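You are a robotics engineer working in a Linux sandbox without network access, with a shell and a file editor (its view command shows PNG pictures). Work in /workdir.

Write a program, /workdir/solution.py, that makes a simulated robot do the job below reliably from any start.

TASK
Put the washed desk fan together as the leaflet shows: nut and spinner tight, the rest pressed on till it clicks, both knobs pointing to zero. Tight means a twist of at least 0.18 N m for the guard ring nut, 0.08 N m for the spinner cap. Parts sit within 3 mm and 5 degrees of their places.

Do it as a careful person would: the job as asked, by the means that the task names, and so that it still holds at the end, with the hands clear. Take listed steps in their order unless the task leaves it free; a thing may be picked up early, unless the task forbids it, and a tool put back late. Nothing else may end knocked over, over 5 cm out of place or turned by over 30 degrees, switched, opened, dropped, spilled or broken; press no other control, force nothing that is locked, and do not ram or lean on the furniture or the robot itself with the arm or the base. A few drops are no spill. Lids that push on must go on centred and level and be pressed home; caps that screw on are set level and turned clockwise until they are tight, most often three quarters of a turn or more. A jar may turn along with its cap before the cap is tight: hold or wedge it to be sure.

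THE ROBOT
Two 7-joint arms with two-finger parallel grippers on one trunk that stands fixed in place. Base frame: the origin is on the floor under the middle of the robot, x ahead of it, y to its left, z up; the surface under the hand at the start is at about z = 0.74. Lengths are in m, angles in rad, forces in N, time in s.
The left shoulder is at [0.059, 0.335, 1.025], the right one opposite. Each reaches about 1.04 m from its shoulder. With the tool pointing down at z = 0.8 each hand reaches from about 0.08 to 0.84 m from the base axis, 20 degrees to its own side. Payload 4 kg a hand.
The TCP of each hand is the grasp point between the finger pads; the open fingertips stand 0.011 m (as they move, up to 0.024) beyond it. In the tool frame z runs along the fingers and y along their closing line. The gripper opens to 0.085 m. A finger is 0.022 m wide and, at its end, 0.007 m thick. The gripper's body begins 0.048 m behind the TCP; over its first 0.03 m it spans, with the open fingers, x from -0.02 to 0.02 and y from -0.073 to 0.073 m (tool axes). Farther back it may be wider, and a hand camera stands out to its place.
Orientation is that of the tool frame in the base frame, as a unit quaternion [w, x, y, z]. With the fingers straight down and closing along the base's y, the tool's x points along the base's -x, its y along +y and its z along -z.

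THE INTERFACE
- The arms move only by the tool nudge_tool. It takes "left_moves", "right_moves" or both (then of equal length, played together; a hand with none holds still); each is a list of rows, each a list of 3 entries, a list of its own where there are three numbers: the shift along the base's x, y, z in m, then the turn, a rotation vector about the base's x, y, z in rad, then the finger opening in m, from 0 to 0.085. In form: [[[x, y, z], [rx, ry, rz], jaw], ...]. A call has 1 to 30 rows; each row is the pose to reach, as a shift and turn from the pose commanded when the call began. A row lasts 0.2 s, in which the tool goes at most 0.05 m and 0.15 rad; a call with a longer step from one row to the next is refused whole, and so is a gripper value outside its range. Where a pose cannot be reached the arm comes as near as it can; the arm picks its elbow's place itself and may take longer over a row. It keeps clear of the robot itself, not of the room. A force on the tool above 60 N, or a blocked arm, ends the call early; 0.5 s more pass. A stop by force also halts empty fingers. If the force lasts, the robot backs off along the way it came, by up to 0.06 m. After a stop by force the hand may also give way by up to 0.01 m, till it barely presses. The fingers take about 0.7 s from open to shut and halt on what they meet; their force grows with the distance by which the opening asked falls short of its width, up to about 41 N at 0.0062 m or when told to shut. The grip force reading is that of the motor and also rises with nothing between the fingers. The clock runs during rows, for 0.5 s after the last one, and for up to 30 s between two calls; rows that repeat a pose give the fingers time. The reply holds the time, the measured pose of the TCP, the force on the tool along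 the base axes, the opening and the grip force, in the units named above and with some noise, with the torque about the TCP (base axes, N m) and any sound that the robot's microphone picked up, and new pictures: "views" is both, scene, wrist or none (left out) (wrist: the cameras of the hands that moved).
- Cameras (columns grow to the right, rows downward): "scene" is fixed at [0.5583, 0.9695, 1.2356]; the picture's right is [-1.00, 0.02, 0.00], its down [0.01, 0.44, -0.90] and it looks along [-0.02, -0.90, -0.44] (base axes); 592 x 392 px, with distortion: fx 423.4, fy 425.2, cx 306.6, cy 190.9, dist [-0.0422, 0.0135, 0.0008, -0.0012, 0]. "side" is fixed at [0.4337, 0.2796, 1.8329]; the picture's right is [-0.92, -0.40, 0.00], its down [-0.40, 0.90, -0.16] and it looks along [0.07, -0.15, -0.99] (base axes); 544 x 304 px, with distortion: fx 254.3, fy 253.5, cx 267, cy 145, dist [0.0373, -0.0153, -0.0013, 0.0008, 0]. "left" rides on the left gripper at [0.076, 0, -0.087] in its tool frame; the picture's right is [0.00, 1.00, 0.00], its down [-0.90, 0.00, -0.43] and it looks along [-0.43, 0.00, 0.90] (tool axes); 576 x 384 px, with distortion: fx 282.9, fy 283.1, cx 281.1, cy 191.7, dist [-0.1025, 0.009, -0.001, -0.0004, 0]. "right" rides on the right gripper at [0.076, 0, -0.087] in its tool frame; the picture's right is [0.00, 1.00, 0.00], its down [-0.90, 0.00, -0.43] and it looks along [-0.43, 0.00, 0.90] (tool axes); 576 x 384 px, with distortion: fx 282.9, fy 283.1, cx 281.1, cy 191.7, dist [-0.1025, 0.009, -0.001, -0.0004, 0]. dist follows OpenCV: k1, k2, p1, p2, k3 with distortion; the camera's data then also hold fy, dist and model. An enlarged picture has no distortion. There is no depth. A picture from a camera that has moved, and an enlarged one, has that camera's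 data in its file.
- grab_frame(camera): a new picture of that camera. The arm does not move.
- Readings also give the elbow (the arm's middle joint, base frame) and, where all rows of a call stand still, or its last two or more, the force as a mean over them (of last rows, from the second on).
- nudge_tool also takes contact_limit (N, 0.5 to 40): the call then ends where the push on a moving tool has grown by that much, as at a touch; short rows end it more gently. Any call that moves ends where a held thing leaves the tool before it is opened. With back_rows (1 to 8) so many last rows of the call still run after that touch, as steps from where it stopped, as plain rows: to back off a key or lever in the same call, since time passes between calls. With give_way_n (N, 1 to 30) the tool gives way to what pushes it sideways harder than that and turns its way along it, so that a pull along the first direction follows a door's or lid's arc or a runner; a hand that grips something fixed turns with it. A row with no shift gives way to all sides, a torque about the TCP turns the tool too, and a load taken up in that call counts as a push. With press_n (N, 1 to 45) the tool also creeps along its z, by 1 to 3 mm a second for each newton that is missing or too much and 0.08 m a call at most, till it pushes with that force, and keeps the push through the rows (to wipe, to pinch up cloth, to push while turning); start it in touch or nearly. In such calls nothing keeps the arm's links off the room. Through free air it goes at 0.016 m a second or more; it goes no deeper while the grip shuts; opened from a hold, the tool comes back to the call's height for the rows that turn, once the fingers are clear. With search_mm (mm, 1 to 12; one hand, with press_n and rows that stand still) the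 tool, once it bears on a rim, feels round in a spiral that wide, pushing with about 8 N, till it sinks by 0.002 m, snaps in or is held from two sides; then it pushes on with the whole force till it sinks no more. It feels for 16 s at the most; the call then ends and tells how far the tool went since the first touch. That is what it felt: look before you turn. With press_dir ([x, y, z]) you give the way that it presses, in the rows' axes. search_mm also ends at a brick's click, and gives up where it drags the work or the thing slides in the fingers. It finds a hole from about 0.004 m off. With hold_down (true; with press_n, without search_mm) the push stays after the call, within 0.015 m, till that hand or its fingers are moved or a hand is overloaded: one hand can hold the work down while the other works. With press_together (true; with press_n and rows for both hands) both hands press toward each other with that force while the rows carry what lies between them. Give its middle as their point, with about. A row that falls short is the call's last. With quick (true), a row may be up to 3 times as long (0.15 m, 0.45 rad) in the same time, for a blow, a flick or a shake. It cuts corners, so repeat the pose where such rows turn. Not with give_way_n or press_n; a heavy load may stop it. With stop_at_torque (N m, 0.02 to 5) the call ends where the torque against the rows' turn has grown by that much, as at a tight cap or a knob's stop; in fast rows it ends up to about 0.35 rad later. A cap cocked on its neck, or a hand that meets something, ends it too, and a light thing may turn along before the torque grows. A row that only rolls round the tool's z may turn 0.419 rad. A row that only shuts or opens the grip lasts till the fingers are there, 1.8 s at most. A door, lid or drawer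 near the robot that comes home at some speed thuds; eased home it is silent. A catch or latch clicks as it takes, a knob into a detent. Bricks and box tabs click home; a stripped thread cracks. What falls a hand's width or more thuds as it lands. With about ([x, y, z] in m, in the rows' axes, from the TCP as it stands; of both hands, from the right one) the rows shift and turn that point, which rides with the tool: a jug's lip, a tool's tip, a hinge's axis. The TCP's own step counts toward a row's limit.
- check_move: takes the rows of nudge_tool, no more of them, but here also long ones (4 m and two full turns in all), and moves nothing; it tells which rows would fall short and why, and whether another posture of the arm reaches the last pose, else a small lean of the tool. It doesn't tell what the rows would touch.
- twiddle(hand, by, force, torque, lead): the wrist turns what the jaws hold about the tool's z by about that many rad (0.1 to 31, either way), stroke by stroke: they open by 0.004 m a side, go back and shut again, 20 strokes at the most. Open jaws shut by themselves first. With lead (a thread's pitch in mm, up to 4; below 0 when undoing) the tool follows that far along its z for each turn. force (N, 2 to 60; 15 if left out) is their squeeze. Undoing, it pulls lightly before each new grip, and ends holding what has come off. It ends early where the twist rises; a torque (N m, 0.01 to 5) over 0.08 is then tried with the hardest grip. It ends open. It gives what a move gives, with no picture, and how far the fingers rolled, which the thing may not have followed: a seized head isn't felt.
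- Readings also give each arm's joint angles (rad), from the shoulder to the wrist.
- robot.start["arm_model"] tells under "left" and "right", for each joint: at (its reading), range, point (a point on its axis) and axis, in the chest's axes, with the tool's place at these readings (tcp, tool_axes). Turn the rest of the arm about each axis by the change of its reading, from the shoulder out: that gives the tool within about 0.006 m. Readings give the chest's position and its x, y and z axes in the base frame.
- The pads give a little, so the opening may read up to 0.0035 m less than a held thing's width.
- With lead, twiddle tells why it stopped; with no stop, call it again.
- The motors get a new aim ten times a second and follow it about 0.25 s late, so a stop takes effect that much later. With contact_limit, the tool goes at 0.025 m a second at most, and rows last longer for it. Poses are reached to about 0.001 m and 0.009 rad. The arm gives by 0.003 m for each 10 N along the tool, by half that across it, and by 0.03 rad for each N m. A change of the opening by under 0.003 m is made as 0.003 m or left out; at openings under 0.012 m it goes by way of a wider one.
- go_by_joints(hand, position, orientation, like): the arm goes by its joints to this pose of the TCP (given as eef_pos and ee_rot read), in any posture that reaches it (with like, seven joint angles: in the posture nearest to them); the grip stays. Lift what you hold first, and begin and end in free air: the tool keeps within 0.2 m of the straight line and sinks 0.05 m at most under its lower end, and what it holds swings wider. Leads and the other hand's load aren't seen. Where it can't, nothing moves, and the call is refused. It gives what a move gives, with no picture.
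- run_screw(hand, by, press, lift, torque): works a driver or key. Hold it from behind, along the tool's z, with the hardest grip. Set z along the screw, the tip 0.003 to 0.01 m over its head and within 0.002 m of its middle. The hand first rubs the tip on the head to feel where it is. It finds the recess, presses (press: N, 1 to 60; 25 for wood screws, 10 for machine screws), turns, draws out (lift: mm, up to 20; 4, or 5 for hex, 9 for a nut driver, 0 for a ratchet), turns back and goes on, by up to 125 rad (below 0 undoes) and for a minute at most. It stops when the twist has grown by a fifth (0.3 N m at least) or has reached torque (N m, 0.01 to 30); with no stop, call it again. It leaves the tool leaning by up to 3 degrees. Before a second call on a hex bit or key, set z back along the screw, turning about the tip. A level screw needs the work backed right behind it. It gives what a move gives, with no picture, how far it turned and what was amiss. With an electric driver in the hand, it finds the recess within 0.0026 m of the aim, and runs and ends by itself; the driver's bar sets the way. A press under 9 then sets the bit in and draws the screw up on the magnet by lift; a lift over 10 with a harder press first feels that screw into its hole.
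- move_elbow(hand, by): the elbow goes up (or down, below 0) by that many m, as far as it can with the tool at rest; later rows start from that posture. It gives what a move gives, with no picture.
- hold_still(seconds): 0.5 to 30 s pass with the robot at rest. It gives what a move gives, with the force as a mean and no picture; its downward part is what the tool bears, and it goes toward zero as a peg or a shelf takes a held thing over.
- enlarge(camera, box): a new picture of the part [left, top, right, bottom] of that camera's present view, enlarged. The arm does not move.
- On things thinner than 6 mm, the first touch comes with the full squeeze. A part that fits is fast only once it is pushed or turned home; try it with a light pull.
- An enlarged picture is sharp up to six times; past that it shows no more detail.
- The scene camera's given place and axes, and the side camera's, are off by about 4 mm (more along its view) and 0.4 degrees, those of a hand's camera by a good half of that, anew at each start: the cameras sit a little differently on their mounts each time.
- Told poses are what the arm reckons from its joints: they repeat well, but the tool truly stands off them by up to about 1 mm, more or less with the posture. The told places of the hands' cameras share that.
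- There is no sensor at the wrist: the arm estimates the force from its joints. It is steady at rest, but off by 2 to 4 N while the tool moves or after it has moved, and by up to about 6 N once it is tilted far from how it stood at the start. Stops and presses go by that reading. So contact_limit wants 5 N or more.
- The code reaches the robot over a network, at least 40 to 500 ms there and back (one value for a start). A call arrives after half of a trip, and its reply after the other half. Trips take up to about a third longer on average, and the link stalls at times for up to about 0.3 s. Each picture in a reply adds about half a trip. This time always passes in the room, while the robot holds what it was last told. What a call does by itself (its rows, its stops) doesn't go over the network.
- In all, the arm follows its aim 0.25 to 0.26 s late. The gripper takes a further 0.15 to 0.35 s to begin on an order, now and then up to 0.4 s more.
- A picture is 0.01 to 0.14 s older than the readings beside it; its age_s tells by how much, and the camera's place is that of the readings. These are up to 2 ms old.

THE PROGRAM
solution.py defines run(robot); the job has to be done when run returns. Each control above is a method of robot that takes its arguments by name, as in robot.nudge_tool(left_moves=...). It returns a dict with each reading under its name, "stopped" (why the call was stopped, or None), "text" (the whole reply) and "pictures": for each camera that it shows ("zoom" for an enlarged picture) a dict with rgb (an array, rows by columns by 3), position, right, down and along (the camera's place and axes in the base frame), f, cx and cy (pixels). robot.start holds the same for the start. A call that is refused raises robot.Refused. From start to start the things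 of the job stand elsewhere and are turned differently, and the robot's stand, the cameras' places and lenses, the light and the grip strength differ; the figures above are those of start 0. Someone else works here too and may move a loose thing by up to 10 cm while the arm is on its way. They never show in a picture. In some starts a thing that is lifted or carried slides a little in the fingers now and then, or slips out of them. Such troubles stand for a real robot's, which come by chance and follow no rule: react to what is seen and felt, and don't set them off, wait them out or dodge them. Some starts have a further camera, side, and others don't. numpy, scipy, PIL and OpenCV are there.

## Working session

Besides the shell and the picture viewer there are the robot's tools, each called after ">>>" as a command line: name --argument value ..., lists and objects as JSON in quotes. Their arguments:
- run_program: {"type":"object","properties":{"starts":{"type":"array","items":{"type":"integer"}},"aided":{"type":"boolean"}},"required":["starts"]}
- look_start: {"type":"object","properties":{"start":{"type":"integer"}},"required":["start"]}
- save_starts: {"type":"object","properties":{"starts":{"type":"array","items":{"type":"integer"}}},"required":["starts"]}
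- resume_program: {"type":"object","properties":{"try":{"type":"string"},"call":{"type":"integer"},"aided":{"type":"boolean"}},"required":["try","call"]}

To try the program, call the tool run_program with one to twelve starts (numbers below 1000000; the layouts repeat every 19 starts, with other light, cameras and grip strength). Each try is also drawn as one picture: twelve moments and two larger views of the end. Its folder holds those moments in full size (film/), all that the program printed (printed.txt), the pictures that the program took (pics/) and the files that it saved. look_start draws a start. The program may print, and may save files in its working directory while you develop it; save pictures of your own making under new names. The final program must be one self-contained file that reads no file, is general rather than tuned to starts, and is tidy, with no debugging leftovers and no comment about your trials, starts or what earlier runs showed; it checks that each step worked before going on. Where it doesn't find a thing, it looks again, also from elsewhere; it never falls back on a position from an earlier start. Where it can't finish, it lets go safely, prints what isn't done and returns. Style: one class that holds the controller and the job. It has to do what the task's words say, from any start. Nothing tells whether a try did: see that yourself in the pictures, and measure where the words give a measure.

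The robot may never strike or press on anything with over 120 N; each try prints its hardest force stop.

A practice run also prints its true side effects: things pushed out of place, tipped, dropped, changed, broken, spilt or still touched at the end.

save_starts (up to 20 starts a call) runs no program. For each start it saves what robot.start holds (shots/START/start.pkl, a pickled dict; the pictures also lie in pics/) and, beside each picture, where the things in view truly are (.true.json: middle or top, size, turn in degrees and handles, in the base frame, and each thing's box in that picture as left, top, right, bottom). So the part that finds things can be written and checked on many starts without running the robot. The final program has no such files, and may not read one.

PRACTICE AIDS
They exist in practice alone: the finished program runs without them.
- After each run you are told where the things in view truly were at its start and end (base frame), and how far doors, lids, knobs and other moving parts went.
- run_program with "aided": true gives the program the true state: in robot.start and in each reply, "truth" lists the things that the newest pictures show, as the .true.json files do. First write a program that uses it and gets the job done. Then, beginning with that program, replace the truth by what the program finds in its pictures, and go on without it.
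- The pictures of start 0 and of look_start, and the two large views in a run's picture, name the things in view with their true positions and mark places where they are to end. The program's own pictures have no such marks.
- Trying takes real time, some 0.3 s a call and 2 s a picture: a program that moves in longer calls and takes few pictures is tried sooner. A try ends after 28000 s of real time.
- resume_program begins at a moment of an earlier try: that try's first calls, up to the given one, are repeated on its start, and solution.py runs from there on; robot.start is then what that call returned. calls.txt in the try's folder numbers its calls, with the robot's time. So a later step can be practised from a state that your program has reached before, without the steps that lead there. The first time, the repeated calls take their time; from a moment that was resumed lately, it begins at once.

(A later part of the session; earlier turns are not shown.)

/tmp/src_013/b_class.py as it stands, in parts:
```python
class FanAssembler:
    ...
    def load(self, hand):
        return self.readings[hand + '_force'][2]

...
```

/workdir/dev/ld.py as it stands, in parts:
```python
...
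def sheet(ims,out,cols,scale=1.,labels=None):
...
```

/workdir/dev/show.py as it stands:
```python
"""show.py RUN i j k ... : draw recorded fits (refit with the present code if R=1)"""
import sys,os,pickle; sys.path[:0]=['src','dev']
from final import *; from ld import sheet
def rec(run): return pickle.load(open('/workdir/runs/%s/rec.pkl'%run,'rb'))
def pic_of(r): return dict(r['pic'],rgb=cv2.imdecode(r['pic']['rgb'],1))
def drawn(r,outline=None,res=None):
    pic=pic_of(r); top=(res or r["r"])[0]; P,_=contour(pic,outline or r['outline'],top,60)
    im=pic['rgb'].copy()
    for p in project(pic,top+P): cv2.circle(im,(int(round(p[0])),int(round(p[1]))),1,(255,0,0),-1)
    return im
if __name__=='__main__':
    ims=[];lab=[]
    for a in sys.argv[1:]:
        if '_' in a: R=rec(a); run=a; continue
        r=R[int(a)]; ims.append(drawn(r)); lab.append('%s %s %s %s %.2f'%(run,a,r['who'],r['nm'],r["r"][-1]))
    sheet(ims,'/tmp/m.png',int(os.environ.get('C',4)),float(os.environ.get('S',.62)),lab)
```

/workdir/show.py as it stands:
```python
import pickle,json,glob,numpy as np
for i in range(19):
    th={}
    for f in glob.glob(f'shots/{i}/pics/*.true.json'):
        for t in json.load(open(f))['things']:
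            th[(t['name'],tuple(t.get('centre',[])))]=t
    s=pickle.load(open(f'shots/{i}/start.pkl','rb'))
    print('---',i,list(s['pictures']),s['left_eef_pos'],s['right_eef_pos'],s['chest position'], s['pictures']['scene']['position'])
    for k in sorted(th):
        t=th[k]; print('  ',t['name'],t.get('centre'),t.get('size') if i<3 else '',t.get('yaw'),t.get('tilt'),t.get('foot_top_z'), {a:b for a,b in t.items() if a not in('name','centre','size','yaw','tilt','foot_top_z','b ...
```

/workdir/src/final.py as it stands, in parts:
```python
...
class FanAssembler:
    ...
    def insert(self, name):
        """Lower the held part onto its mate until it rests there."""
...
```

>>> run_program --starts '[1,3,4,9,14,17,18,6]' --aided true

```text
start 1: the program ran to its end; ended at 656 s after 328 calls; force stops 0; side effects: dfan rotor is still touched; picture: runs/018_start1/film.png
truly, at the start (base frame, m): desk fan base middle [0.543, 0.161, 0.835], turned -168.0 degrees; rear fan guard middle [0.585, 0.463, 0.762], turned 180.0 degrees; fan rotor middle [0.443, -0.09, 0.758], turned -156.0 degrees; speed knob middle [0.467, 0.539, 0.752], turned -16.0 degrees; timer knob middle [0.425, 0.357, 0.752], turned -171.0 degrees; guard ring nut middle [0.553, 0.333, 0.751], turned -89.0 degrees; spinner cap middle [0.417, -0.229, 0.752], turned 51.0 degrees; front fan guard middle [0.589, -0.157, 0.771], turned -86.0 degrees; hub cover middle [0.389, 0.515, 0.753], turned 94.0 degrees; fan drying tray middle [0.522, 0.43, 0.745], turned -90.0 degrees; fan drying tray middle [0.526, -0.131, 0.745], turned -86.0 degrees; desk fan leaflet middle [0.866, 0.241, 0.873], turned -91.0 degrees; green toddler t-shirt middle [0.55, 0.719, 0.762], its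 own corners (two of the hem, then the upper outer ends) [[0.596, 0.663, 0.756], [0.564, 0.666, 0.741], [0.579, 0.723, 0.741], [0.446, 0.666, 0.741]], the middle of its top edge [0.534, 0.754, 0.744], 23% lying open
truly, at the end (base frame, m): desk fan base middle [0.543, 0.161, 0.835], turned -168.0 degrees; rear fan guard middle [0.549, 0.132, 0.888], turned 136.0 degrees; fan rotor middle [0.567, 0.008, 0.962], turned -141.0 degrees; speed knob middle [0.569, 0.232, 0.78], turned -165.0 degrees; timer knob middle [0.459, 0.278, 0.754], turned 45.0 degrees; guard ring nut middle [0.545, 0.131, 0.89], turned 160.0 degrees; spinner cap middle [0.417, -0.229, 0.752], turned 51.0 degrees; front fan guard middle [0.589, -0.157, 0.771], turned -86.0 degrees; hub cover middle [0.389, 0.515, 0.753], turned 94.0 degrees; fan drying tray middle [0.526, -0.131, 0.745], turned -86.0 degrees; fan drying tray middle [0.522, 0.43, 0.745], turned -90.0 degrees; desk fan leaflet middle [0.866, 0.241, 0.873], turned -91.0 degrees; green toddler t-shirt middle [0.55, 0.719, 0.762], its own corners (two of the hem, then the upper outer ends) [[0.596, 0.663, 0.756], [0.564, 0.666, 0.741], [0.579, 0.723, 0.741], [0.446, 0.666, 0.741]], the middle of its top edge [0.534, 0.754, 0.744], 23% lying open
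speed knob the speed knob slipped out of the fingers
DROP speed knob d 0.000 0 local [-0.04  -0.095] z 0.78 tilt 0
timer knob the timer knob slipped out of the fingers
DROP timer knob d 0.060 0 local [ 0.059 -0.163] z 0.754 tilt 84
ring nut the ring nut slipped out of the fingers
DROP ring nut d 0.012 0 local [ 0.005 -0.001] z 0.89 tilt 27
rotor the fan is no longer where it was seen

start 3: the program ran to its end; ended at 867 s after 540 calls; force stops 0; side effects: none; picture: runs/018_start3/film.png
truly, at the start (base frame, m): desk fan base middle [0.673, 0.01, 0.835], turned 103.0 degrees; rear fan guard middle [0.687, 0.293, 0.762], turned 179.0 degrees; fan rotor middle [0.545, -0.24, 0.758], turned -170.0 degrees; speed knob middle [0.491, 0.247, 0.752], turned 87.0 degrees; timer knob middle [0.687, 0.158, 0.752], turned 155.0 degrees; guard ring nut middle [0.577, 0.187, 0.751], turned -91.0 degrees; spinner cap middle [0.527, -0.387, 0.752], turned 139.0 degrees; front fan guard middle [0.671, -0.342, 0.771], turned -100.0 degrees; hub cover middle [0.507, 0.193, 0.753], turned -91.0 degrees; fan drying tray middle [0.616, -0.301, 0.745], turned -100.0 degrees; fan drying tray middle [0.623, 0.261, 0.745], turned -91.0 degrees
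truly, at the end (base frame, m): 
speed knob the fingers did not close on the speed knob
DROP speed knob d 0.000 0 local [ 0.258 -0.065] z 0.752 tilt 0
timer knob the timer knob slipped out of the fingers
DROP timer knob d 0.006 0 local [-0.013  0.042] z 0.778 tilt 180
ring nut the ring nut slipped out of the fingers
DROP ring nut d 0.000 0 local [0. 0.] z 0.89 tilt 14
spinner the spinner slipped out of the fingers
DROP spinner d 0.193 0 local [-0.186  0.063] z 0.752 tilt 180
hub cover the hub cover slipped out of the fingers
DROP hub cover d 0.137 1 local [0.197 0.002] z 0.982 tilt 0

start 4: the program ran to its end; ended at 676 s after 428 calls; force stops 0; side effects: dfan front is still touched; picture: runs/018_start4/film.png
truly, at the start (base frame, m): desk fan base middle [0.604, 0.082, 0.835], turned -89.0 degrees; rear fan guard middle [0.633, 0.421, 0.762], turned -178.0 degrees; fan rotor middle [0.503, -0.154, 0.758], turned -162.0 degrees; speed knob middle [0.438, 0.372, 0.752], turned -2.0 degrees; timer knob middle [0.548, 0.215, 0.748], turned 87.0 degrees; guard ring nut middle [0.529, 0.31, 0.751], turned -88.0 degrees; spinner cap middle [0.473, -0.313, 0.752], turned -108.0 degrees; front fan guard middle [0.642, -0.237, 0.771], turned -92.0 degrees; hub cover middle [0.509, 0.484, 0.753], turned 105.0 degrees; fan drying tray middle [0.582, -0.204, 0.745], turned -92.0 degrees; fan drying tray middle [0.572, 0.386, 0.745], turned -88.0 degrees
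truly, at the end (base frame, m): desk fan base middle [0.604, 0.082, 0.835], turned -89.0 degrees; rear fan guard middle [0.635, 0.083, 0.888], turned 154.0 degrees; fan rotor middle [0.634, 0.082, 0.907], turned -147.0 degrees; speed knob middle [0.485, 0.284, 0.752], turned 89.0 degrees; timer knob middle [0.56, 0.131, 0.778], turned -22.0 degrees; guard ring nut middle [0.634, 0.082, 0.886], turned -117.0 degrees; spinner cap middle [0.634, 0.082, 0.931], turned -162.0 degrees; front fan guard middle [0.644, -0.041, 0.976], turned -63.0 degrees; hub cover middle [0.509, 0.484, 0.753], turned 105.0 degrees; fan drying tray middle [0.582, -0.204, 0.745], turned -92.0 degrees; fan drying tray middle [0.572, 0.386, 0.745], turned -88.0 degrees; desk fan leaflet middle [0.922, 0.204, 0.873], turned -78.0 degrees; green toddler t-shirt middle [0.6, 0.669, 0.762], its own corners (two of the hem, then the upper outer ends) [[0.645, 0.613, 0.756], [0.614, 0.616, 0.741], [0.629, 0.673, 0.741], [0.496, 0.616, 0.741]], the middle of its top edge [0.584, 0.704, 0.744], 23% lying open
speed knob the speed knob slipped out of the fingers
DROP speed knob d 0.192 1 local [-0.205 -0.144] z 0.752 tilt 180
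timer knob the timer knob slipped out of the fingers
DROP timer knob d 0.000 0 local [-0.051 -0.073] z 0.778 tilt 0
ring nut the ring nut slipped out of the fingers
DROP ring nut d 0.000 0 local [0. 0.] z 0.886 tilt 0
spinner the spinner slipped out of the fingers
DROP spinner d 0.000 0 local [ 0. -0.] z 0.931 tilt 0
front guard the fan is no longer where it was seen

start 9: the program ran to its end; ended at 830 s after 508 calls; force stops 0; side effects: none; picture: runs/018_start9/film.png
truly, at the start (base frame, m): desk fan base middle [0.515, -0.078, 0.835], turned -73.0 degrees; rear fan guard middle [0.537, 0.267, 0.762], turned 178.0 degrees; fan rotor middle [0.396, -0.295, 0.758], turned -161.0 degrees; speed knob middle [0.385, 0.314, 0.752], turned -67.0 degrees; timer knob middle [0.561, 0.155, 0.752], turned 91.0 degrees; guard ring nut middle [0.465, 0.075, 0.747], turned 50.0 degrees; spinner cap middle [0.359, -0.454, 0.752], turned -58.0 degrees; front fan guard middle [0.535, -0.378, 0.771], turned -91.0 degrees; hub cover middle [0.349, 0.136, 0.753], turned -178.0 degrees; fan drying tray middle [0.475, -0.345, 0.745], turned -91.0 degrees; fan drying tray middle [0.473, 0.236, 0.745], turned -92.0 degrees
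truly, at the end (base frame, m): desk fan base middle [0.515, -0.078, 0.835], turned -73.0 degrees; rear fan guard middle [0.543, -0.07, 0.888], turned 150.0 degrees; fan rotor middle [0.544, -0.07, 0.906], turned -132.0 degrees; speed knob middle [0.393, 0.06, 0.748], turned 40.0 degrees; timer knob middle [0.467, -0.073, 0.778], turned -70.0 degrees; guard ring nut middle [0.465, 0.075, 0.747], turned 50.0 degrees; spinner cap middle [0.356, -0.455, 0.752], turned -63.0 degrees; front fan guard middle [0.543, -0.07, 0.928], turned -63.0 degrees; hub cover middle [0.545, -0.073, 0.963], turned -178.0 degrees; green toddler t-shirt middle [0.5, 0.519, 0.762], its own corners (two of the hem, then the upper outer ends) [[0.545, 0.463, 0.756], [0.513, 0.466, 0.741], [0.528, 0.523, 0.741], [0.396, 0.466, 0.741]], the middle of its top edge [0.484, 0.554, 0.744], 23% lying open; desk fan leaflet middle [0.814, -0.059, 0.873], turned -100.0 degrees; fan drying tray middle [0.473, 0.236, 0.745], turned -92.0 degrees; fan drying tray middle [0.475, -0.345, 0.745], turned -91.0 degrees
speed knob the speed knob slipped out of the fingers
DROP speed knob d 0.046 0 local [-0.167 -0.107] z 0.748 tilt 180
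timer knob the timer knob slipped out of the fingers
DROP timer knob d 0.000 0 local [-0.019 -0.075] z 0.778 tilt 0
ring nut the fingers did not close on the ring nut
DROP ring nut d 0.000 0 local [-0.163 -0.033] z 0.747 tilt 0
spinner the spinner does not lie in the fingers as it should
DROP spinner d 0.000 0 local [ 0.315 -0.29 ] z 0.752 tilt 0
hub cover the hub cover slipped out of the fingers
DROP hub cover d 0.000 0 local [0.003 0.001] z 0.963 tilt 15

start 14: the program ran to its end; ended at 514 s after 299 calls; force stops 0; side effects: none; picture: runs/018_start14/film.png
truly, at the start (base frame, m): desk fan base middle [0.657, 0.071, 0.835], turned 87.0 degrees; rear fan guard middle [0.688, 0.421, 0.762], turned 178.0 degrees; fan rotor middle [0.552, -0.126, 0.758], turned -170.0 degrees; speed knob middle [0.512, 0.469, 0.752], turned 128.0 degrees; timer knob middle [0.558, 0.223, 0.748], turned 95.0 degrees; guard ring nut middle [0.552, 0.356, 0.751], turned 95.0 degrees; spinner cap middle [0.533, -0.268, 0.752], turned -178.0 degrees; front fan guard middle [0.677, -0.229, 0.771], turned -100.0 degrees; hub cover middle [0.488, 0.288, 0.753], turned 9.0 degrees; fan drying tray middle [0.622, -0.187, 0.745], turned -100.0 degrees; fan drying tray middle [0.624, 0.39, 0.745], turned -92.0 degrees
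truly, at the end (base frame, m): desk fan base middle [0.618, 0.07, 0.835], turned 87.0 degrees; rear fan guard middle [0.587, 0.072, 0.888], turned 148.0 degrees; fan rotor middle [0.552, -0.126, 0.758], turned -170.0 degrees; speed knob middle [0.661, 0.035, 0.778], turned 75.0 degrees; timer knob middle [0.583, 0.182, 0.748], turned 103.0 degrees; guard ring nut middle [0.552, 0.356, 0.751], turned 95.0 degrees; spinner cap middle [0.533, -0.268, 0.752], turned -178.0 degrees; front fan guard middle [0.677, -0.229, 0.771], turned -100.0 degrees; hub cover middle [0.488, 0.288, 0.753], turned 9.0 degrees; fan drying tray middle [0.622, -0.187, 0.745], turned -100.0 degrees; desk fan leaflet middle [0.97, 0.114, 0.873], turned -89.0 degrees; fan drying tray middle [0.624, 0.39, 0.745], turned -92.0 degrees
speed knob the speed knob slipped out of the fingers
DROP speed knob d 0.017 0 local [-0.033 -0.076] z 0.778 tilt 0
timer knob the timer knob slipped out of the fingers
DROP timer knob d 0.157 1 local [0.11  0.009] z 0.748 tilt 0
rear guard the rear guard slipped out of the fingers
DROP rear guard d 0.000 0 local [0.001 0.001] z 0.888 tilt 0

start 17: the program ran to its end; ended at 617 s after 387 calls; force stops 0; side effects: none; picture: runs/018_start17/film.png
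truly, at the start (base frame, m): desk fan base middle [0.607, -0.022, 0.835], turned -88.0 degrees; rear fan guard middle [0.637, 0.326, 0.762], turned 178.0 degrees; fan rotor middle [0.5, -0.257, 0.758], turned -166.0 degrees; speed knob middle [0.464, 0.384, 0.752], turned -166.0 degrees; timer knob middle [0.634, 0.125, 0.748], turned -166.0 degrees; guard ring nut middle [0.574, 0.204, 0.751], turned -89.0 degrees; spinner cap middle [0.449, -0.407, 0.752], turned -20.0 degrees; front fan guard middle [0.632, -0.352, 0.771], turned -96.0 degrees; hub cover middle [0.454, 0.318, 0.753], turned -98.0 degrees; fan drying tray middle [0.574, -0.314, 0.745], turned -96.0 degrees; fan drying tray middle [0.572, 0.296, 0.745], turned -92.0 degrees
truly, at the end (base frame, m): desk fan base middle [0.607, -0.022, 0.835], turned -88.0 degrees; rear fan guard middle [0.636, -0.021, 0.888], turned 107.0 degrees; fan rotor middle [0.629, -0.166, 0.754], turned 149.0 degrees; speed knob middle [0.542, 0.016, 0.78], turned -95.0 degrees; timer knob middle [0.544, -0.064, 0.78], turned -102.0 degrees; guard ring nut middle [0.603, -0.006, 0.881], turned -60.0 degrees; spinner cap middle [0.449, -0.407, 0.752], turned -20.0 degrees; front fan guard middle [0.632, -0.352, 0.771], turned -96.0 degrees; hub cover middle [0.454, 0.318, 0.753], turned -98.0 degrees; fan drying tray middle [0.574, -0.314, 0.745], turned -96.0 degrees; desk fan leaflet middle [0.913, 0.087, 0.873], turned -98.0 degrees; green toddler t-shirt middle [0.6, 0.569, 0.762], its own corners (two of the hem, then the upper outer ends) [[0.645, 0.513, 0.756], [0.614, 0.516, 0.741], [0.628, 0.573, 0.741], [0.496, 0.516, 0.741]], the middle of its top edge [0.584, 0.604, 0.744], 23% lying open; fan drying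 tray middle [0.572, 0.296, 0.745], turned -92.0 degrees
speed knob the speed knob slipped out of the fingers
DROP speed knob d 0.000 0 local [-0.04  -0.095] z 0.78 tilt 0
timer knob the timer knob slipped out of the fingers
DROP timer knob d 0.000 0 local [ 0.04  -0.095] z 0.78 tilt 0
ring nut the ring nut slipped out of the fingers
DROP ring nut d 0.043 0 local [-0.017 -0.033] z 0.881 tilt 4
rotor the rotor slipped out of the fingers
DROP rotor d 0.052 1 local [ 0.146 -0.012] z 0.754 tilt 180

start 18: the program ran to its end; ended at 557 s after 349 calls; force stops 0; side effects: dfan rotor is still touched; picture: runs/018_start18/film.png
truly, at the start (base frame, m): desk fan base middle [0.701, 0.132, 0.835], turned -105.0 degrees; rear fan guard middle [0.685, 0.383, 0.762], turned 150.0 degrees; fan rotor middle [0.57, -0.118, 0.758], turned -172.0 degrees; speed knob middle [0.532, 0.455, 0.752], turned -65.0 degrees; timer knob middle [0.542, 0.218, 0.748], turned 170.0 degrees; guard ring nut middle [0.536, 0.395, 0.751], turned -98.0 degrees; spinner cap middle [0.49, -0.254, 0.752], turned 88.0 degrees; front fan guard middle [0.691, -0.225, 0.771], turned -102.0 degrees; hub cover middle [0.507, 0.31, 0.753], turned -90.0 degrees; fan drying tray middle [0.638, -0.181, 0.745], turned -102.0 degrees
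truly, at the end (base frame, m): desk fan base middle [0.623, 0.054, 0.835], turned -99.0 degrees; rear fan guard middle [0.653, 0.049, 0.888], turned 142.0 degrees; fan rotor middle [0.625, -0.07, 0.961], turned -158.0 degrees; speed knob middle [0.566, 0.103, 0.78], turned -55.0 degrees; timer knob middle [0.554, 0.024, 0.78], turned -111.0 degrees; guard ring nut middle [0.653, 0.049, 0.886], turned -124.0 degrees; spinner cap middle [0.49, -0.254, 0.752], turned 88.0 degrees; front fan guard middle [0.691, -0.225, 0.771], turned -102.0 degrees; hub cover middle [0.507, 0.31, 0.753], turned -90.0 degrees; fan drying tray middle [0.638, -0.181, 0.745], turned -102.0 degrees; fan drying tray middle [0.622, 0.38, 0.745], turned -90.0 degrees; desk fan leaflet middle [0.968, 0.094, 0.873], turned -94.0 degrees; green toddler t-shirt middle [0.65, 0.669, 0.762], its own corners (two of the hem, then the upper outer ends) [[0.695, 0.613, 0.756], [0.664, 0.616, 0.741], [0.679, 0.673, 0.741], [0.546, 0.616, 0.741]], the middle of its top edge [0.634, 0.704, 0.744], 23% lying open
speed knob the speed knob slipped out of the fingers
DROP speed knob d 0.000 0 local [-0.039 -0.094] z 0.78 tilt 0
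timer knob the timer knob slipped out of the fingers
DROP timer knob d 0.000 0 local [ 0.04  -0.096] z 0.78 tilt 0
ring nut the ring nut slipped out of the fingers
DROP ring nut d 0.000 0 local [-0.002  0.033] z 0.886 tilt 0
rotor the fan is no longer where it was seen

start 6: the program ran to its end; ended at 878 s after 471 calls; force stops 0; side effects: none; picture: runs/018_start6/film.png
truly, at the start (base frame, m): desk fan base middle [0.586, 0.151, 0.835], turned 100.0 degrees; rear fan guard middle [0.59, 0.452, 0.762], turned -179.0 degrees; fan rotor middle [0.434, -0.098, 0.758], turned -158.0 degrees; speed knob middle [0.406, 0.523, 0.752], turned -163.0 degrees; timer knob middle [0.567, 0.309, 0.752], turned 169.0 degrees; guard ring nut middle [0.483, 0.343, 0.751], turned -89.0 degrees; spinner cap middle [0.647, -0.033, 0.752], turned -89.0 degrees; front fan guard middle [0.577, -0.172, 0.771], turned -88.0 degrees; hub cover middle [0.396, 0.34, 0.753], turned -100.0 degrees; fan drying tray middle [0.527, 0.419, 0.745], turned -89.0 degrees; fan drying tray middle [0.515, -0.143, 0.745], turned -88.0 degrees; desk fan leaflet middle [0.864, 0.235, 0.873], turned -79.0 degrees; green toddler t-shirt middle [0.55, 0.719, 0.762], its own corners (two of the hem, then the upper outer ends) [[0.596, 0.663, 0.756], [0.564, 0.666, 0.741], [0.579, 0.723, 0.741], [0.446, 0.666, 0.741]], the middle of its top edge [0.534, 0.754, 0.744], 23% lying open
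truly, at the end (base frame, m): desk fan base middle [0.586, 0.151, 0.835], turned 100.0 degrees; rear fan guard middle [0.557, 0.145, 0.888], turned 151.0 degrees; fan rotor middle [0.557, 0.146, 0.906], turned -145.0 degrees; speed knob middle [0.7, 0.356, 0.754], turned -107.0 degrees; timer knob middle [0.587, 0.182, 0.778], turned 128.0 degrees; guard ring nut middle [0.489, 0.257, 0.747], turned -90.0 degrees; spinner cap middle [0.768, 0.068, 0.748], turned 76.0 degrees; front fan guard middle [0.606, -0.1, 0.771], turned 103.0 degrees; hub cover middle [0.396, 0.34, 0.753], turned -100.0 degrees; fan drying tray middle [0.515, -0.143, 0.745], turned -88.0 degrees; fan drying tray middle [0.527, 0.419, 0.745], turned -89.0 degrees; desk fan leaflet middle [0.864, 0.235, 0.873], turned -79.0 degrees; green toddler t-shirt middle [0.55, 0.719, 0.762], its own corners (two of the hem, then the upper outer ends) [[0.596, 0.663, 0.756], [0.564, 0.666, 0.741], [0.579, 0.723, 0.741], [0.446, 0.666, 0.741]], the middle of its top edge [0.534, 0.754, 0.744], 23% lying open
speed knob the speed knob slipped out of the fingers
DROP speed knob d 0.165 1 local [ 0.181 -0.178] z 0.754 tilt 89
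timer knob the timer knob slipped out of the fingers
DROP timer knob d 0.008 0 local [ 0.026 -0.036] z 0.895 tilt 0
ring nut the ring nut slipped out of the fingers
DROP ring nut d 0.112 1 local [0.121 0.049] z 0.747 tilt 0
spinner the spinner slipped out of the fingers
DROP spinner d 0.110 0 local [-0.113 -0.194] z 0.748 tilt 180
front guard the front guard slipped out of the fingers
DROP front guard d 0.108 0 local [-0.251 -0.006] z 0.771 tilt 180
```

```bash
cd /workdir && grep -B7 "did not close\|does not lie" runs/018_start{3,9}/log.txt | cut -c1-200 | sed 's/runs.018_//; s/.log.txt//'
```

```text
start3- 219.5 #123     fit[22] pick speed knob [0.4909 0.247  0.7581] d [-0.   0.5 -2.9] share 0.95
start3- 221.1 #124       . left [0.4913 0.2462 0.8404] F [-0.9, 0.1, -1.3] Tz 0.05 gap 0.0403 q7 0.337   
start3- 222.3 #125       . left [0.491  0.2471 0.8219] F [0.3, 0.0, -2.0] Tz 0.03 gap 0.0403 q7 0.316   
start3- 225.1 #126       . left [0.4905 0.2462 0.7783] F [-0.3, -0.2, -0.7] Tz 0.14 gap 0.0403 q7 0.274 {'contact_limit': 10}  
start3- 226.2 #127       . left [0.4913 0.2468 0.7753] F [-0.8, -0.6, -0.9] Tz 0.15 gap 0.0403 q7 0.283 {'contact_limit': 10}  
start3- 227.4 #128       . left [0.4912 0.2469 0.7731] F [-1.6, -0.3, 2.5] Tz 0.07 gap 0.0403 q7 0.293 {'contact_limit': 10}  
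start3- 228.9 #129       . left [0.4911 0.247  0.7716] F [-0.1, -1.6, -0.3] Tz 0.02 gap 0.0 q7 0.281   
start3: 228.9 #129 !! pick RuntimeError('the fingers did not close on the speed knob')
--
start9- 469.4 #276       . left [0.46   0.1209 0.9724] F [-0.2, 0.8, -0.8] Tz 0.04 gap 0.0583 q7 3.06   
start9- 470.2 #277       . left [0.4587 0.1178 0.9606] F [-0.4, 1.5, -1.0] Tz 0.11 gap 0.0583 q7 3.061   
start9- 471.1 #278       . left [0.4558 0.1142 0.9517] F [-0.1, 0.3, 0.7] Tz 0.03 gap 0.0583 q7 3.058   
start9- 472.3 #279       . left [0.4547 0.1113 0.9391] F [0.6, 0.7, 0.2] Tz 0.03 gap 0.0583 q7 3.061 {'contact_limit': 10}  
start9- 473.4 #280       . left [0.4535 0.1089 0.9275] F [0.3, 0.6, -0.7] Tz -0.21 gap 0.0583 q7 3.06 {'contact_limit': 10}  
start9- 474.6 #281       . left [0.4513 0.106  0.916 ] F [-0.6, 2.0, 0.3] Tz -0.18 gap 0.0583 q7 3.061 {'contact_limit': 10}  
start9- 476.4 #282       . left [0.4513 0.106  0.916 ] F [-0.6, 2.1, 0.3] Tz -0.18 gap 0.0 q7 3.061   
start9: 476.4 #282 !! pick RuntimeError('the fingers did not close on the ring nut')
--
start9- 619.0 #370       . right [ 0.3595 -0.4534  0.8208] F [-1.8, 0.8, 1.1] Tz 0.08 gap 0.0396 q7 -0.988   
start9- 621.8 #371       . right [ 0.3594 -0.4542  0.7773] F [-0.9, 0.7, 1.4] Tz -0.01 gap 0.0396 q7 -0.942 {'contact_limit': 10}  
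start9- 623.1 #372       . right [ 0.3596 -0.4543  0.7737] F [-0.8, -0.2, 2.3] Tz 0.03 gap 0.0396 q7 -0.934 {'contact_limit': 10}  
start9- 624.4 #373       . right [ 0.3596 -0.4545  0.7719] F [-0.6, 0.2, 2.0] Tz 0.08 gap 0.0396 q7 -0.932 {'contact_limit': 10}  
start9- 625.8 #374       . right [ 0.3597 -0.4546  0.772 ] F [-0.6, 0.1, 2.5] Tz 0.08 gap 0.0271 q7 -0.932   
start9- 625.8 #374 > check_hold
start9- 625.8 #375     fit[42] check_hold spinner [ 0.3597 -0.4481  0.7555] d [ 0.   6.2 -4.5] share 0.50
start9: 625.8 #375 !! check_hold RuntimeError('the spinner does not lie in the fingers as it should')
```

```bash
cd /workdir && grep -B26 "did not close" runs/018_start9/log.txt | head -21 | cut -c1-170; C=3 S=.6 python3 dev/show.py 018_start9 40 41 42; python3 -c "
import pickle; s=pickle.load(open('shots/9/start.pkl','rb'))
for h in ('left','right'): print(h, s[h+'_joint angles'], [j['range'] for j in s['arm_model'][h]['joints']] if 'joints' in s['arm_model'][h] else s['arm_model'][h])
"; ls dev; tail -3 runs/018_start9/calls.txt | cut -c1-300
```

```text
 436.1 #257       . right [ 0.5397 -0.1803  1.1001] F [-1.8, 0.7, 0.6] Tz 0.05 gap 0.0852 q7 -1.976   
 439.7 #259       . right [ 0.537  -0.003   1.0996] F [-1.4, -0.2, 2.1] Tz 0.1 gap 0.0852 q7 -2.185   
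 445.0 #261       . right [ 0.4196 -0.4497  1.0997] F [0.3, -0.1, 1.4] Tz 0.07 gap 0.0852 q7 -0.002   
 446.3 #262       . right [ 0.4201 -0.4497  1.0796] F [-2.4, 2.5, 1.5] Tz -0.03 gap 0.0852 q7 -0.002   
 448.0 #263       . left [0.4198 0.45   1.1005] F [0.7, 1.5, 0.1] Tz -0.32 gap 0.0852 q7 2.196   
 451.1 #264       . left [0.5405 0.3795 1.0999] F [0.0, 0.8, 0.1] Tz -0.19 gap 0.0852 q7 1.101   
 454.8 #266       . left [0.5394 0.1605 1.0995] F [-1.4, 0.5, -0.3] Tz -0.01 gap 0.0852 q7 0.761   
 454.8 #267   trays [(array([0.472, 0.234]), -0.03490658476948738), (array([ 0.478, -0.346]), -0.01745329238474369)]
 454.8 #267 > fit ring nut
 454.8 #267 > pick ring nut
 460.5 #268       . left [0.4169 0.1046 1.0996] F [-0.4, 1.4, 1.2] Tz -0.15 gap 0.0852 q7 2.26   
 462.2 #269       . left [0.4159 0.1045 0.9796] F [-0.4, 1.5, 2.2] Tz -0.13 gap 0.0852 q7 2.108   
 462.2 #271     fit[32] locate ring nut [0.4642 0.0732 0.7531] d [-1.8 -0.8 -0.9] share 1.00
 462.2 #271 > plan_grasp ring nut left 0.0
 462.2 #271   plan lean 0.00 twist -1.32 top [0.    0.    0.011]
 466.4 #272       . left [0.4623 0.1222 0.9799] F [0.3, 1.3, -0.7] Tz 0.01 gap 0.0583 q7 3.065   
 467.3 #273       . left [0.4616 0.1224 0.9754] F [0.4, 1.7, -0.8] Tz 0.15 gap 0.0583 q7 3.06   
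 468.2 #274       . left [0.4602 0.1222 0.9725] F [-0.5, 1.0, -0.7] Tz 0.06 gap 0.0583 q7 3.058   
 468.2 #275     fit[33] pick ring nut [0.4648 0.0737 0.7542] d [0.5 0.5 0.2] share 1.00
 469.4 #276       . left [0.46   0.1209 0.9724] F [-0.2, 0.8, -0.8] Tz 0.04 gap 0.0583 q7 3.06   
 470.2 #277       . left [0.4587 0.1178 0.9606] F [-0.4, 1.5, -1.0] Tz 0.11 gap 0.0583 q7 3.061   
left [0.672, 0.3, -0.094, 1.529, 0.028, 1.316, 2.374] {'at': [0.67248, 0.29967, -0.09372, 1.52908, 0.0281, 1.31668, 2.3733], 'range': [[-3.05433, 3.05433], [-2.19911, 2.19911], [-3.05433, 3.05433], [0.03491, 2.53073], [-3.05433, 3.05433], [-2.04204, 2.04204], [-3.05433, 3.05433]], 'point': [[0.06, 0.33, -0.1284], [0.0633, 0.3342, 0.0], [0.1159, 0.3005, 0.201], [0.1601, 0.2572, 0.4022], [0.3005, 0.1124, 0.3494], [0.374, 0.041, 0.3225], [0.3736, 0.0411, 0.1551]], 'axis': [[0.0, 0.0, -1.0], [0.6229, 0.7823, 0.0], [0.231, -0.1839, 0.9554], [0.6901, 0.7232, -0.0276], [0.6949, -0.6728, -0.2539], [0.6955, 0.7185, -0.0004], [-0.0021, 0.0015, -1.0]], 'slides': [False, False, False, False, False, False, False], 'tcp': [0.3733, 0.0413, 0.013], 'tool_axes': [[-1.0, 0.0009, 0.0021], [0.0009, 1.0, 0.0015], [-0.0021, 0.0015, -1.0]]}
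right [0.606, 0.429, 1.171, 1.56, -0.4, 1.417, -2.546] {'at': [0.60493, 0.42953, 1.17164, 1.55963, -0.39898, 1.41738, -2.54591], 'range': [[-3.05433, 3.05433], [-2.19911, 2.19911], [-3.05433, 3.05433], [0.03491, 2.53073], [-3.05433, 3.05433], [-2.04204, 2.04204], [-3.05433, 3.05433]], 'point': [[0.06, -0.33, -0.1284], [0.0631, -0.3344, 0.0], [0.1387, -0.2898, 0.1913], [0.2138, -0.235, 0.3801], [0.3874, -0.3454, 0.3461], [0.4742, -0.404, 0.33], [0.4745, -0.4039, 0.1625]], 'axis': [[0.0, 0.0, 1.0], [-0.5687, 0.8225, 0.0], [-0.3425, -0.2368, -0.9092], [0.468, 0.7961, -0.3836], [-0.8185, 0.5542, 0.1516], [0.5607, 0.828, 0.0003], [-0.0012, 0.0004, 1.0]], 'slides': [False, False, False, False, False, False, False], 'tcp': [0.4746, -0.4039, 0.0205], 'tool_axes': [[-1.0, -0.0005, -0.0012], [-0.0005, 1.0, -0.0004], [0.0012, -0.0004, -1.0]]}
bundle.pkl
col.py
collect.py
det.py
ed.py
fit.py
holds.py
inject.py
ld.py
plan_test.py
show.py
t1.py
t2.py
t3.py
t4.py
x_dropdata.py
506 829.2 s nudge_tool
507 829.4 s grab_frame
508 829.6 s enlarge
```

View /tmp/m.png

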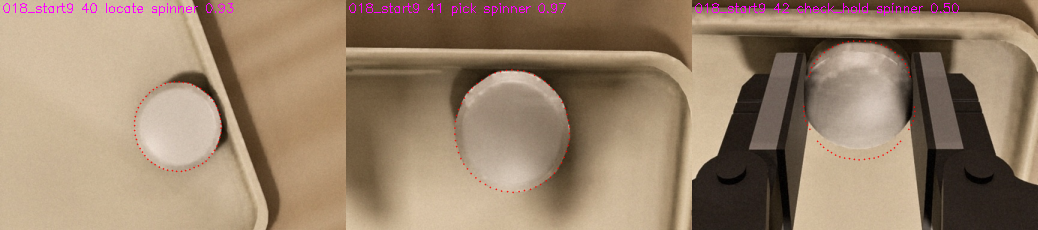

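```bash
cd /workdir && for r in runs/01[578]*; do [ -f $r/log.txt ] && echo $r $(grep -E '\. (left|right) \[ ?0\.4(19|2)[0-9]* +-?0\.4(49|5)[0-9]* +1\.0(79|8)' $r/log.txt | sed -E 's/.*\. (l|r).*q7 ([-0-9.]+).*/\1\2/' | awk '{printf "%s%.1f ", substr($1,1,1), substr($1,2)}'); done | cut -c1-230; grep -n "left" runs/018_start9/log.txt | awk -F'q7' '{print $1 "q7" substr($2,1,7)}' | sed -E 's/F \[.*gap/gap/' | sed -n '95,135p' | cut -c1-100
```

```text
runs/015_start0 l0.0 l0.0 r0.0 l-0.0 r0.0 l-0.0 r0.0 l-0.6 r0.0 l-0.5 r0.0 l-0.5 r0.0 l-0.7 r0.0 l-0.7 r0.0 l-0.7 r-0.2 l-0.8 r-1.0 l-0.8 r-1.0 r-1.2 l-0.9 r-1.0 l-0.9 r-1.1
runs/015_start1 l0.0 l0.0 r0.0 l0.0 r0.0 l0.0 r0.0 l0.0
runs/015_start3 l-0.0 r-0.0 l-0.0 r0.0 l-0.0 r-0.0 l-0.0 r0.0 l0.0 r0.0 l0.0
runs/015_start5 l0.0 r0.0 l0.0 r0.0 l0.0 r-0.0 l0.0 r0.0 l0.0
runs/015_start6 l0.0 l0.0 r0.0 l0.0 r0.0 l0.0 r0.0 l0.0 l0.0 r0.0 l0.0
runs/015_start8 l0.0 r0.0 l0.0 r0.0 l0.0 r0.0 l0.0 r0.0 l0.0
runs/017_start10 l0.0 r0.0 l0.0 r0.0 l0.0 r0.0 l0.0 r0.0 l0.0 r0.0 l0.0
runs/017_start11 l0.0 r-0.0 l0.0 r-0.0 l0.0 r0.0 l0.0
runs/017_start12 l0.0 r0.0 l-0.0 r0.0 l0.0 r0.0 l0.0 r0.0 l0.0 r-0.0 l-0.0 r0.0 l-0.0 r-0.0 l0.0 r-0.0 l0.0 r-0.0 l0.0 r-0.0 l0.0 r-0.0 l0.0 r-0.3 l0.0 r-0.2 l0.0 r-0.3 l0.0
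runs/017_start13 l0.0 r0.0 l-0.0 r0.0 l-0.0 r-0.0 l0.0 r0.0 l0.0 r0.0
runs/017_start15 l-0.0 r0.0 l-0.1 r0.0 l0.0 r0.0 l0.0 r0.0 l0.0
runs/017_start16 l0.0 l0.0 r0.0 l0.0 r0.0 l0.0 r0.0 l-0.0 r0.0 l0.0 r0.0 l-0.0
runs/017_start2 l-0.0 r0.0 l-0.1 r0.0 l0.0 r0.0 l0.0 r0.0 l0.0 r0.0 l0.0
runs/017_start4 l0.0 l0.0 r0.0 l0.0 r0.0 l0.0 r0.0 l0.0 r0.0 l0.0 r0.0 l0.0 r0.0 l0.0
runs/017_start7 l0.0 r-0.0 l0.0 r-0.0 l0.0 r-0.0 l0.0 r-0.0 l0.0 r0.0 l0.0
runs/017_start9 l0.0 r0.0 l0.0 r0.0 l0.0 r0.0 l0.0 r0.0 l0.0 r0.0 l0.0 r0.0 l0.0 r0.0 l0.0 r0.0 l0.0 r-0.2 l0.0 l0.0 r-1.2 l0.0 r-1.0 l0.0
runs/018_start1 l0.0 l0.0 r0.0 l0.0 r0.0 l0.0 r0.0 l-0.1 r0.0 l-0.0 r0.0 l-0.0 r0.0 l-0.0 r0.0 l-0.0 r0.0 l-0.0
runs/018_start14 l-0.0 r0.0 l-0.0 r0.0 l-0.0 r0.0 l-0.2 r0.0 l-0.3 r0.0 l-0.5 r0.0 l-0.7 r0.0 l-0.8 r0.0
runs/018_start17 l-0.0 r0.0 l-0.0 r0.0 l0.0 r0.0 l-0.0 r0.0 l-0.0 r0.0 l-0.0 r0.0 l-0.0 r0.0 l-0.0 r0.0 l-0.0 r0.0 l-0.0 r0.0 l0.0 r0.0 l0.0
runs/018_start18 l-0.0 r0.0 l-0.0 r0.0 l0.0 r0.0 l-0.1 r0.0 l-0.4 r0.0 l-0.1 r0.0 l-0.3 r0.0 l-0.4 r0.0 l-0.6
runs/018_start3 l-0.0 r-0.0 l-0.0 r0.0 l-0.0 r-0.0 l-0.0 r0.0 l-0.0 r0.0 l0.0 r0.0 l-0.0 r0.0 l0.0 r0.0 l0.0 r0.0 l0.0 r0.0 l0.0 r0.0 l0.0 r0.0 l0.0 r0.0 l0.0 r0.0
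runs/018_start4 l0.0 l-0.0 r0.0 l0.0 r0.0 l0.0 r0.0 l0.0 r0.0 l2.3 r0.0 l2.1 r0.0 l2.2 r0.0 l2.2 r0.0 l2.2 r0.0 l2.2 r0.0 l2.2
runs/018_start6 l0.0 l0.0 r0.0 l0.0 r0.0 l0.0 r0.0 l0.0 r0.0 l0.0 r0.0 l0.0 r0.0 l0.0 r0.0 l0.0 r0.0 l2.3 r0.0 l2.3 r0.0 l2.3 r0.0 l2.3 r0.0 l2.2
runs/018_start9 l0.0 r0.0 l0.0 r0.0 l0.0 r0.0 l0.0 r0.0 l2.2 r0.0 l2.1 r0.0 l2.1 r0.0 l2.2 r-0.0 r-0.0 l2.1 r0.0 l2.1 r0.0 l2.1 r-0.0 l2.1 r-0.0 l2.1
224: 384.2 #225 > plan_grasp rear guard left 0.0q7
226: 387.7 #226       . left [0.4791 0.2851 0.98  ] gap 0.0161 q7 2.4   
227: 389.6 #227       . left [0.4799 0.2844 0.8499] gap 0.0161 q7 2.281 
229: 391.6 #229       . left [0.5124 0.1914 0.8503] gap 0.0161 q7 2.203 
230: 392.8 #230       . left [0.5127 0.1917 0.8437] gap 0.0161 q7 2.199 
231: 395.6 #231       . left [0.5129 0.1915 0.7993] gap 0.0161 q7 2.171 
232: 396.9 #232       . left [0.5123 0.1913 0.7965] gap 0.0161 q7 2.154 
233: 398.2 #233       . left [0.5129 0.1913 0.7939] gap 0.0161 q7 2.164 
234: 399.7 #234       . left [0.5129 0.1913 0.794 ] gap 0.0036 q7 2.162 
239: 401.7 #236       . left [0.5125 0.191  0.8441] gap 0.0036 q7 2.203 
241: 403.6 #237       . left [0.5131 0.1911 0.9979] gap 0.0036 q7 2.335 
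242: 405.8 #238       . left [ 0.5024 -0.0262  0.9977] gap 0.0036 q7 2.67  
246: 407.8 #240       . left [ 0.487  -0.1245  0.9962] gap 0.0036 q7 2.697 
247: 410.7 #241       . left [ 0.4863 -0.1248  0.9499] gap 0.0036 q7 2.637 
252: 412.3 #243       . left [ 0.4873 -0.1249  0.9455] gap 0.0036 q7 2.635 
253: 413.6 #244       . left [ 0.4859 -0.124   0.9433] gap 0.0036 q7 2.627 
254: 414.9 #245       . left [ 0.4871 -0.1245  0.9401] gap 0.0036 q7 2.63 {
255: 416.8 #246       . left [ 0.4865 -0.1246  0.9188] gap 0.0036 q7 2.602 
257: 416.8 #246 > release leftq7
258: 418.1 #247       . left [ 0.4863 -0.1249  0.9168] gap 0.0161 q7 2.601 
259: 419.6 #248       . left [ 0.4864 -0.1248  0.9572] gap 0.0161 q7 2.644 
260: 419.6 #248 > inspect left rear guardq7
261: 421.1 #249       . left [ 0.4864 -0.1245  1.0356] gap 0.0161 q7 2.77  
262: 422.8 #250       . left [ 0.502  -0.0268  1.0363] gap 0.0161 q7 2.709 
267: 424.5 #252       . left [ 0.5023 -0.0269  1.0799] gap 0.0161 q7 2.78  
268: 428.2 #253       . left [0.4204 0.4504 1.0797] gap 0.0161 q7 2.169 
275: 448.0 #263       . left [0.4198 0.45   1.1005] gap 0.0852 q7 2.196 
276: 451.1 #264       . left [0.5405 0.3795 1.0999] gap 0.0852 q7 1.101 
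277: 454.8 #266       . left [0.5394 0.1605 1.0995] gap 0.0852 q7 0.761 
281: 460.5 #268       . left [0.4169 0.1046 1.0996] gap 0.0852 q7 2.26  
282: 462.2 #269       . left [0.4159 0.1045 0.9796] gap 0.0852 q7 2.108 
284: 462.2 #271 > plan_grasp ring nut left 0.0q7
286: 466.4 #272       . left [0.4623 0.1222 0.9799] gap 0.0583 q7 3.065 
287: 467.3 #273       . left [0.4616 0.1224 0.9754] gap 0.0583 q7 3.06  
288: 468.2 #274       . left [0.4602 0.1222 0.9725] gap 0.0583 q7 3.058 
290: 469.4 #276       . left [0.46   0.1209 0.9724] gap 0.0583 q7 3.06  
291: 470.2 #277       . left [0.4587 0.1178 0.9606] gap 0.0583 q7 3.061 
292: 471.1 #278       . left [0.4558 0.1142 0.9517] gap 0.0583 q7 3.058 
293: 472.3 #279       . left [0.4547 0.1113 0.9391] gap 0.0583 q7 3.061 
294: 473.4 #280       . left [0.4535 0.1089 0.9275] gap 0.0583 q7 3.06 {
295: 474.6 #281       . left [0.4513 0.106  0.916 ] gap 0.0583 q7 3.061 
```

```bash
cd /workdir && for s in 9 4 6; do n=$(grep -nE '\. left \[ ?0\.4(19|2)[0-9]* +0\.4(49|5)[0-9]* +1\.0(79|8).*q7 2' runs/018_start$s/log.txt | head -1 | cut -d: -f1); head -$n runs/018_start$s/log.txt | grep -E "\. left|plan lean|> (fit|survey|inspect)" | sed -E 's/F \[.*gap/gap/' | awk '{q=0; for(i=1;i<=NF;i++) if($i=="q7") q=$(i+1); print}' | tail -$([ $s = 9 ] && echo 36 || echo 14) | head -14| cut -c1-90; echo; done
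```

```text
 157.3 #88       . left [0.5399 0.3798 1.0996] gap 0.0852 q7 -1.449   
 161.2 #90       . left [0.5403 0.16   1.0999] gap 0.0852 q7 -1.864   
 161.2 #91 > fit speed knob
 166.5 #92       . left [0.3268 0.3169 1.0994] gap 0.0852 q7 -0.209   
 168.1 #93       . left [0.3273 0.317  0.9803] gap 0.0852 q7 -0.175   
 168.1 #95   plan lean 0.00 twist -0.79 top [0.     0.     0.0111]
 172.5 #96       . left [0.3433 0.3584 0.98  ] gap 0.0391 q7 0.974   
 174.4 #97       . left [0.343  0.3578 0.8407] gap 0.0391 q7 1.419   
 176.1 #99       . left [0.3841 0.3117 0.8399] gap 0.0391 q7 1.251   
 177.4 #100       . left [0.3835 0.314  0.8228] gap 0.0391 q7 1.33   
 180.3 #101       . left [0.3836 0.3119 0.7781] gap 0.0391 q7 1.44 {'contact_limit': 10}  
 181.5 #102       . left [0.3843 0.3131 0.7751] gap 0.0391 q7 1.45 {'contact_limit': 10}  
 182.8 #103       . left [0.3837 0.3128 0.7717] gap 0.0391 q7 1.452 {'contact_limit': 10} 
 184.1 #104       . left [0.3838 0.3127 0.7719] gap 0.0276 q7 1.452   

 192.0 #113       . left [0.4204 0.4502 1.0803] gap 0.0853 q7 0.005   
 211.1 #123       . left [0.4201 0.45   1.0997] gap 0.0853 q7 0.003   
 214.1 #124       . left [0.54   0.3803 1.0998] gap 0.0853 q7 -1.557   
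 217.7 #126       . left [0.5405 0.1595 1.0998] gap 0.0853 q7 -1.979   
 222.8 #128       . left [0.426  0.2926 1.1002] gap 0.0853 q7 -0.007   
 225.2 #129       . left [0.4258 0.2927 0.8441] gap 0.0853 q7 -0.009   
 227.2 #132       . left [0.3912 0.3501 0.8438] gap 0.0853 q7 0.208   
 228.0 #133       . left [0.3914 0.3501 0.8439] gap 0.0853 q7 0.208   
 234.0 #136       . left [0.3892 0.3293 0.8454] gap 0.0853 q7 1.574   
 234.8 #137       . left [0.3879 0.3186 0.8456] gap 0.0853 q7 1.524   
 236.7 #140       . left [0.4956 0.285  0.8439] gap 0.0853 q7 2.007   
 236.7 #142 > survey
 239.2 #143       . left [0.4957 0.2856 1.0801] gap 0.0853 q7 2.377   
 241.2 #144       . left [0.4201 0.45   1.0802] gap 0.0853 q7 2.271   

 524.6 #278       . left [0.4198 0.4502 1.0794] gap 0.0851 q7 0.026   
 545.5 #288       . left [0.4198 0.45   1.1002] gap 0.0851 q7 0.019   
 548.7 #289       . left [0.54   0.3797 1.0996] gap 0.0851 q7 -1.351   
 552.7 #291       . left [0.5403 0.1599 1.1002] gap 0.0851 q7 -1.768   
 558.1 #293       . left [0.4304 0.2657 1.1003] gap 0.0851 q7 0.017   
 560.8 #294       . left [0.4303 0.2659 0.8507] gap 0.0851 q7 0.375   
 565.0 #297       . left [0.3935 0.3357 0.8516] gap 0.0851 q7 1.508   
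 568.5 #300       . left [0.3923 0.3238 0.8521] gap 0.0851 q7 1.649   
 569.5 #301       . left [0.3912 0.3136 0.8531] gap 0.0851 q7 1.604   
 572.3 #304       . left [0.3915 0.3131 0.9403] gap 0.0851 q7 2.021   
 574.4 #305       . left [0.499  0.2547 0.9409] gap 0.0851 q7 2.225   
 574.4 #307 > fit rotor
 577.3 #308       . left [0.4986 0.2545 1.0805] gap 0.0851 q7 2.419   
 579.8 #309       . left [0.4197 0.4504 1.0794] gap 0.0851 q7 2.313   
```

```bash
cd /workdir && cat > dev/drops.py <<'E'
import sys,glob,os,pickle; sys.path[:0]=['src','dev']
from final import *; from ld import sheet
def unpack(p): return dict(p,rgb=cv2.imdecode(p['rgb'],1))
def load(pat='runs/018*'):
    out=[]
    for f in sorted(glob.glob(pat+'/drops.pkl')):
        for d in pickle.load(open(f,'rb')):
            d['run']=f.split('/')[1]; out.append(d)
    return out
E
cat > /tmp/t2.py <<'E'
import sys; sys.path.insert(0,'dev')
from drops import *
D=load(); print(len(D))
ims=[unpack(d['near'][0][1])['rgb'][:,96:480].copy() for d in D]
sheet(ims,'/tmp/m.png',8,.42,['%d %s t%d'%(i,d['name'][:7],d['t']['tilt']) for i,d in enumerate(D)])
E
python3 /tmp/t2.py
```

```text
32
```

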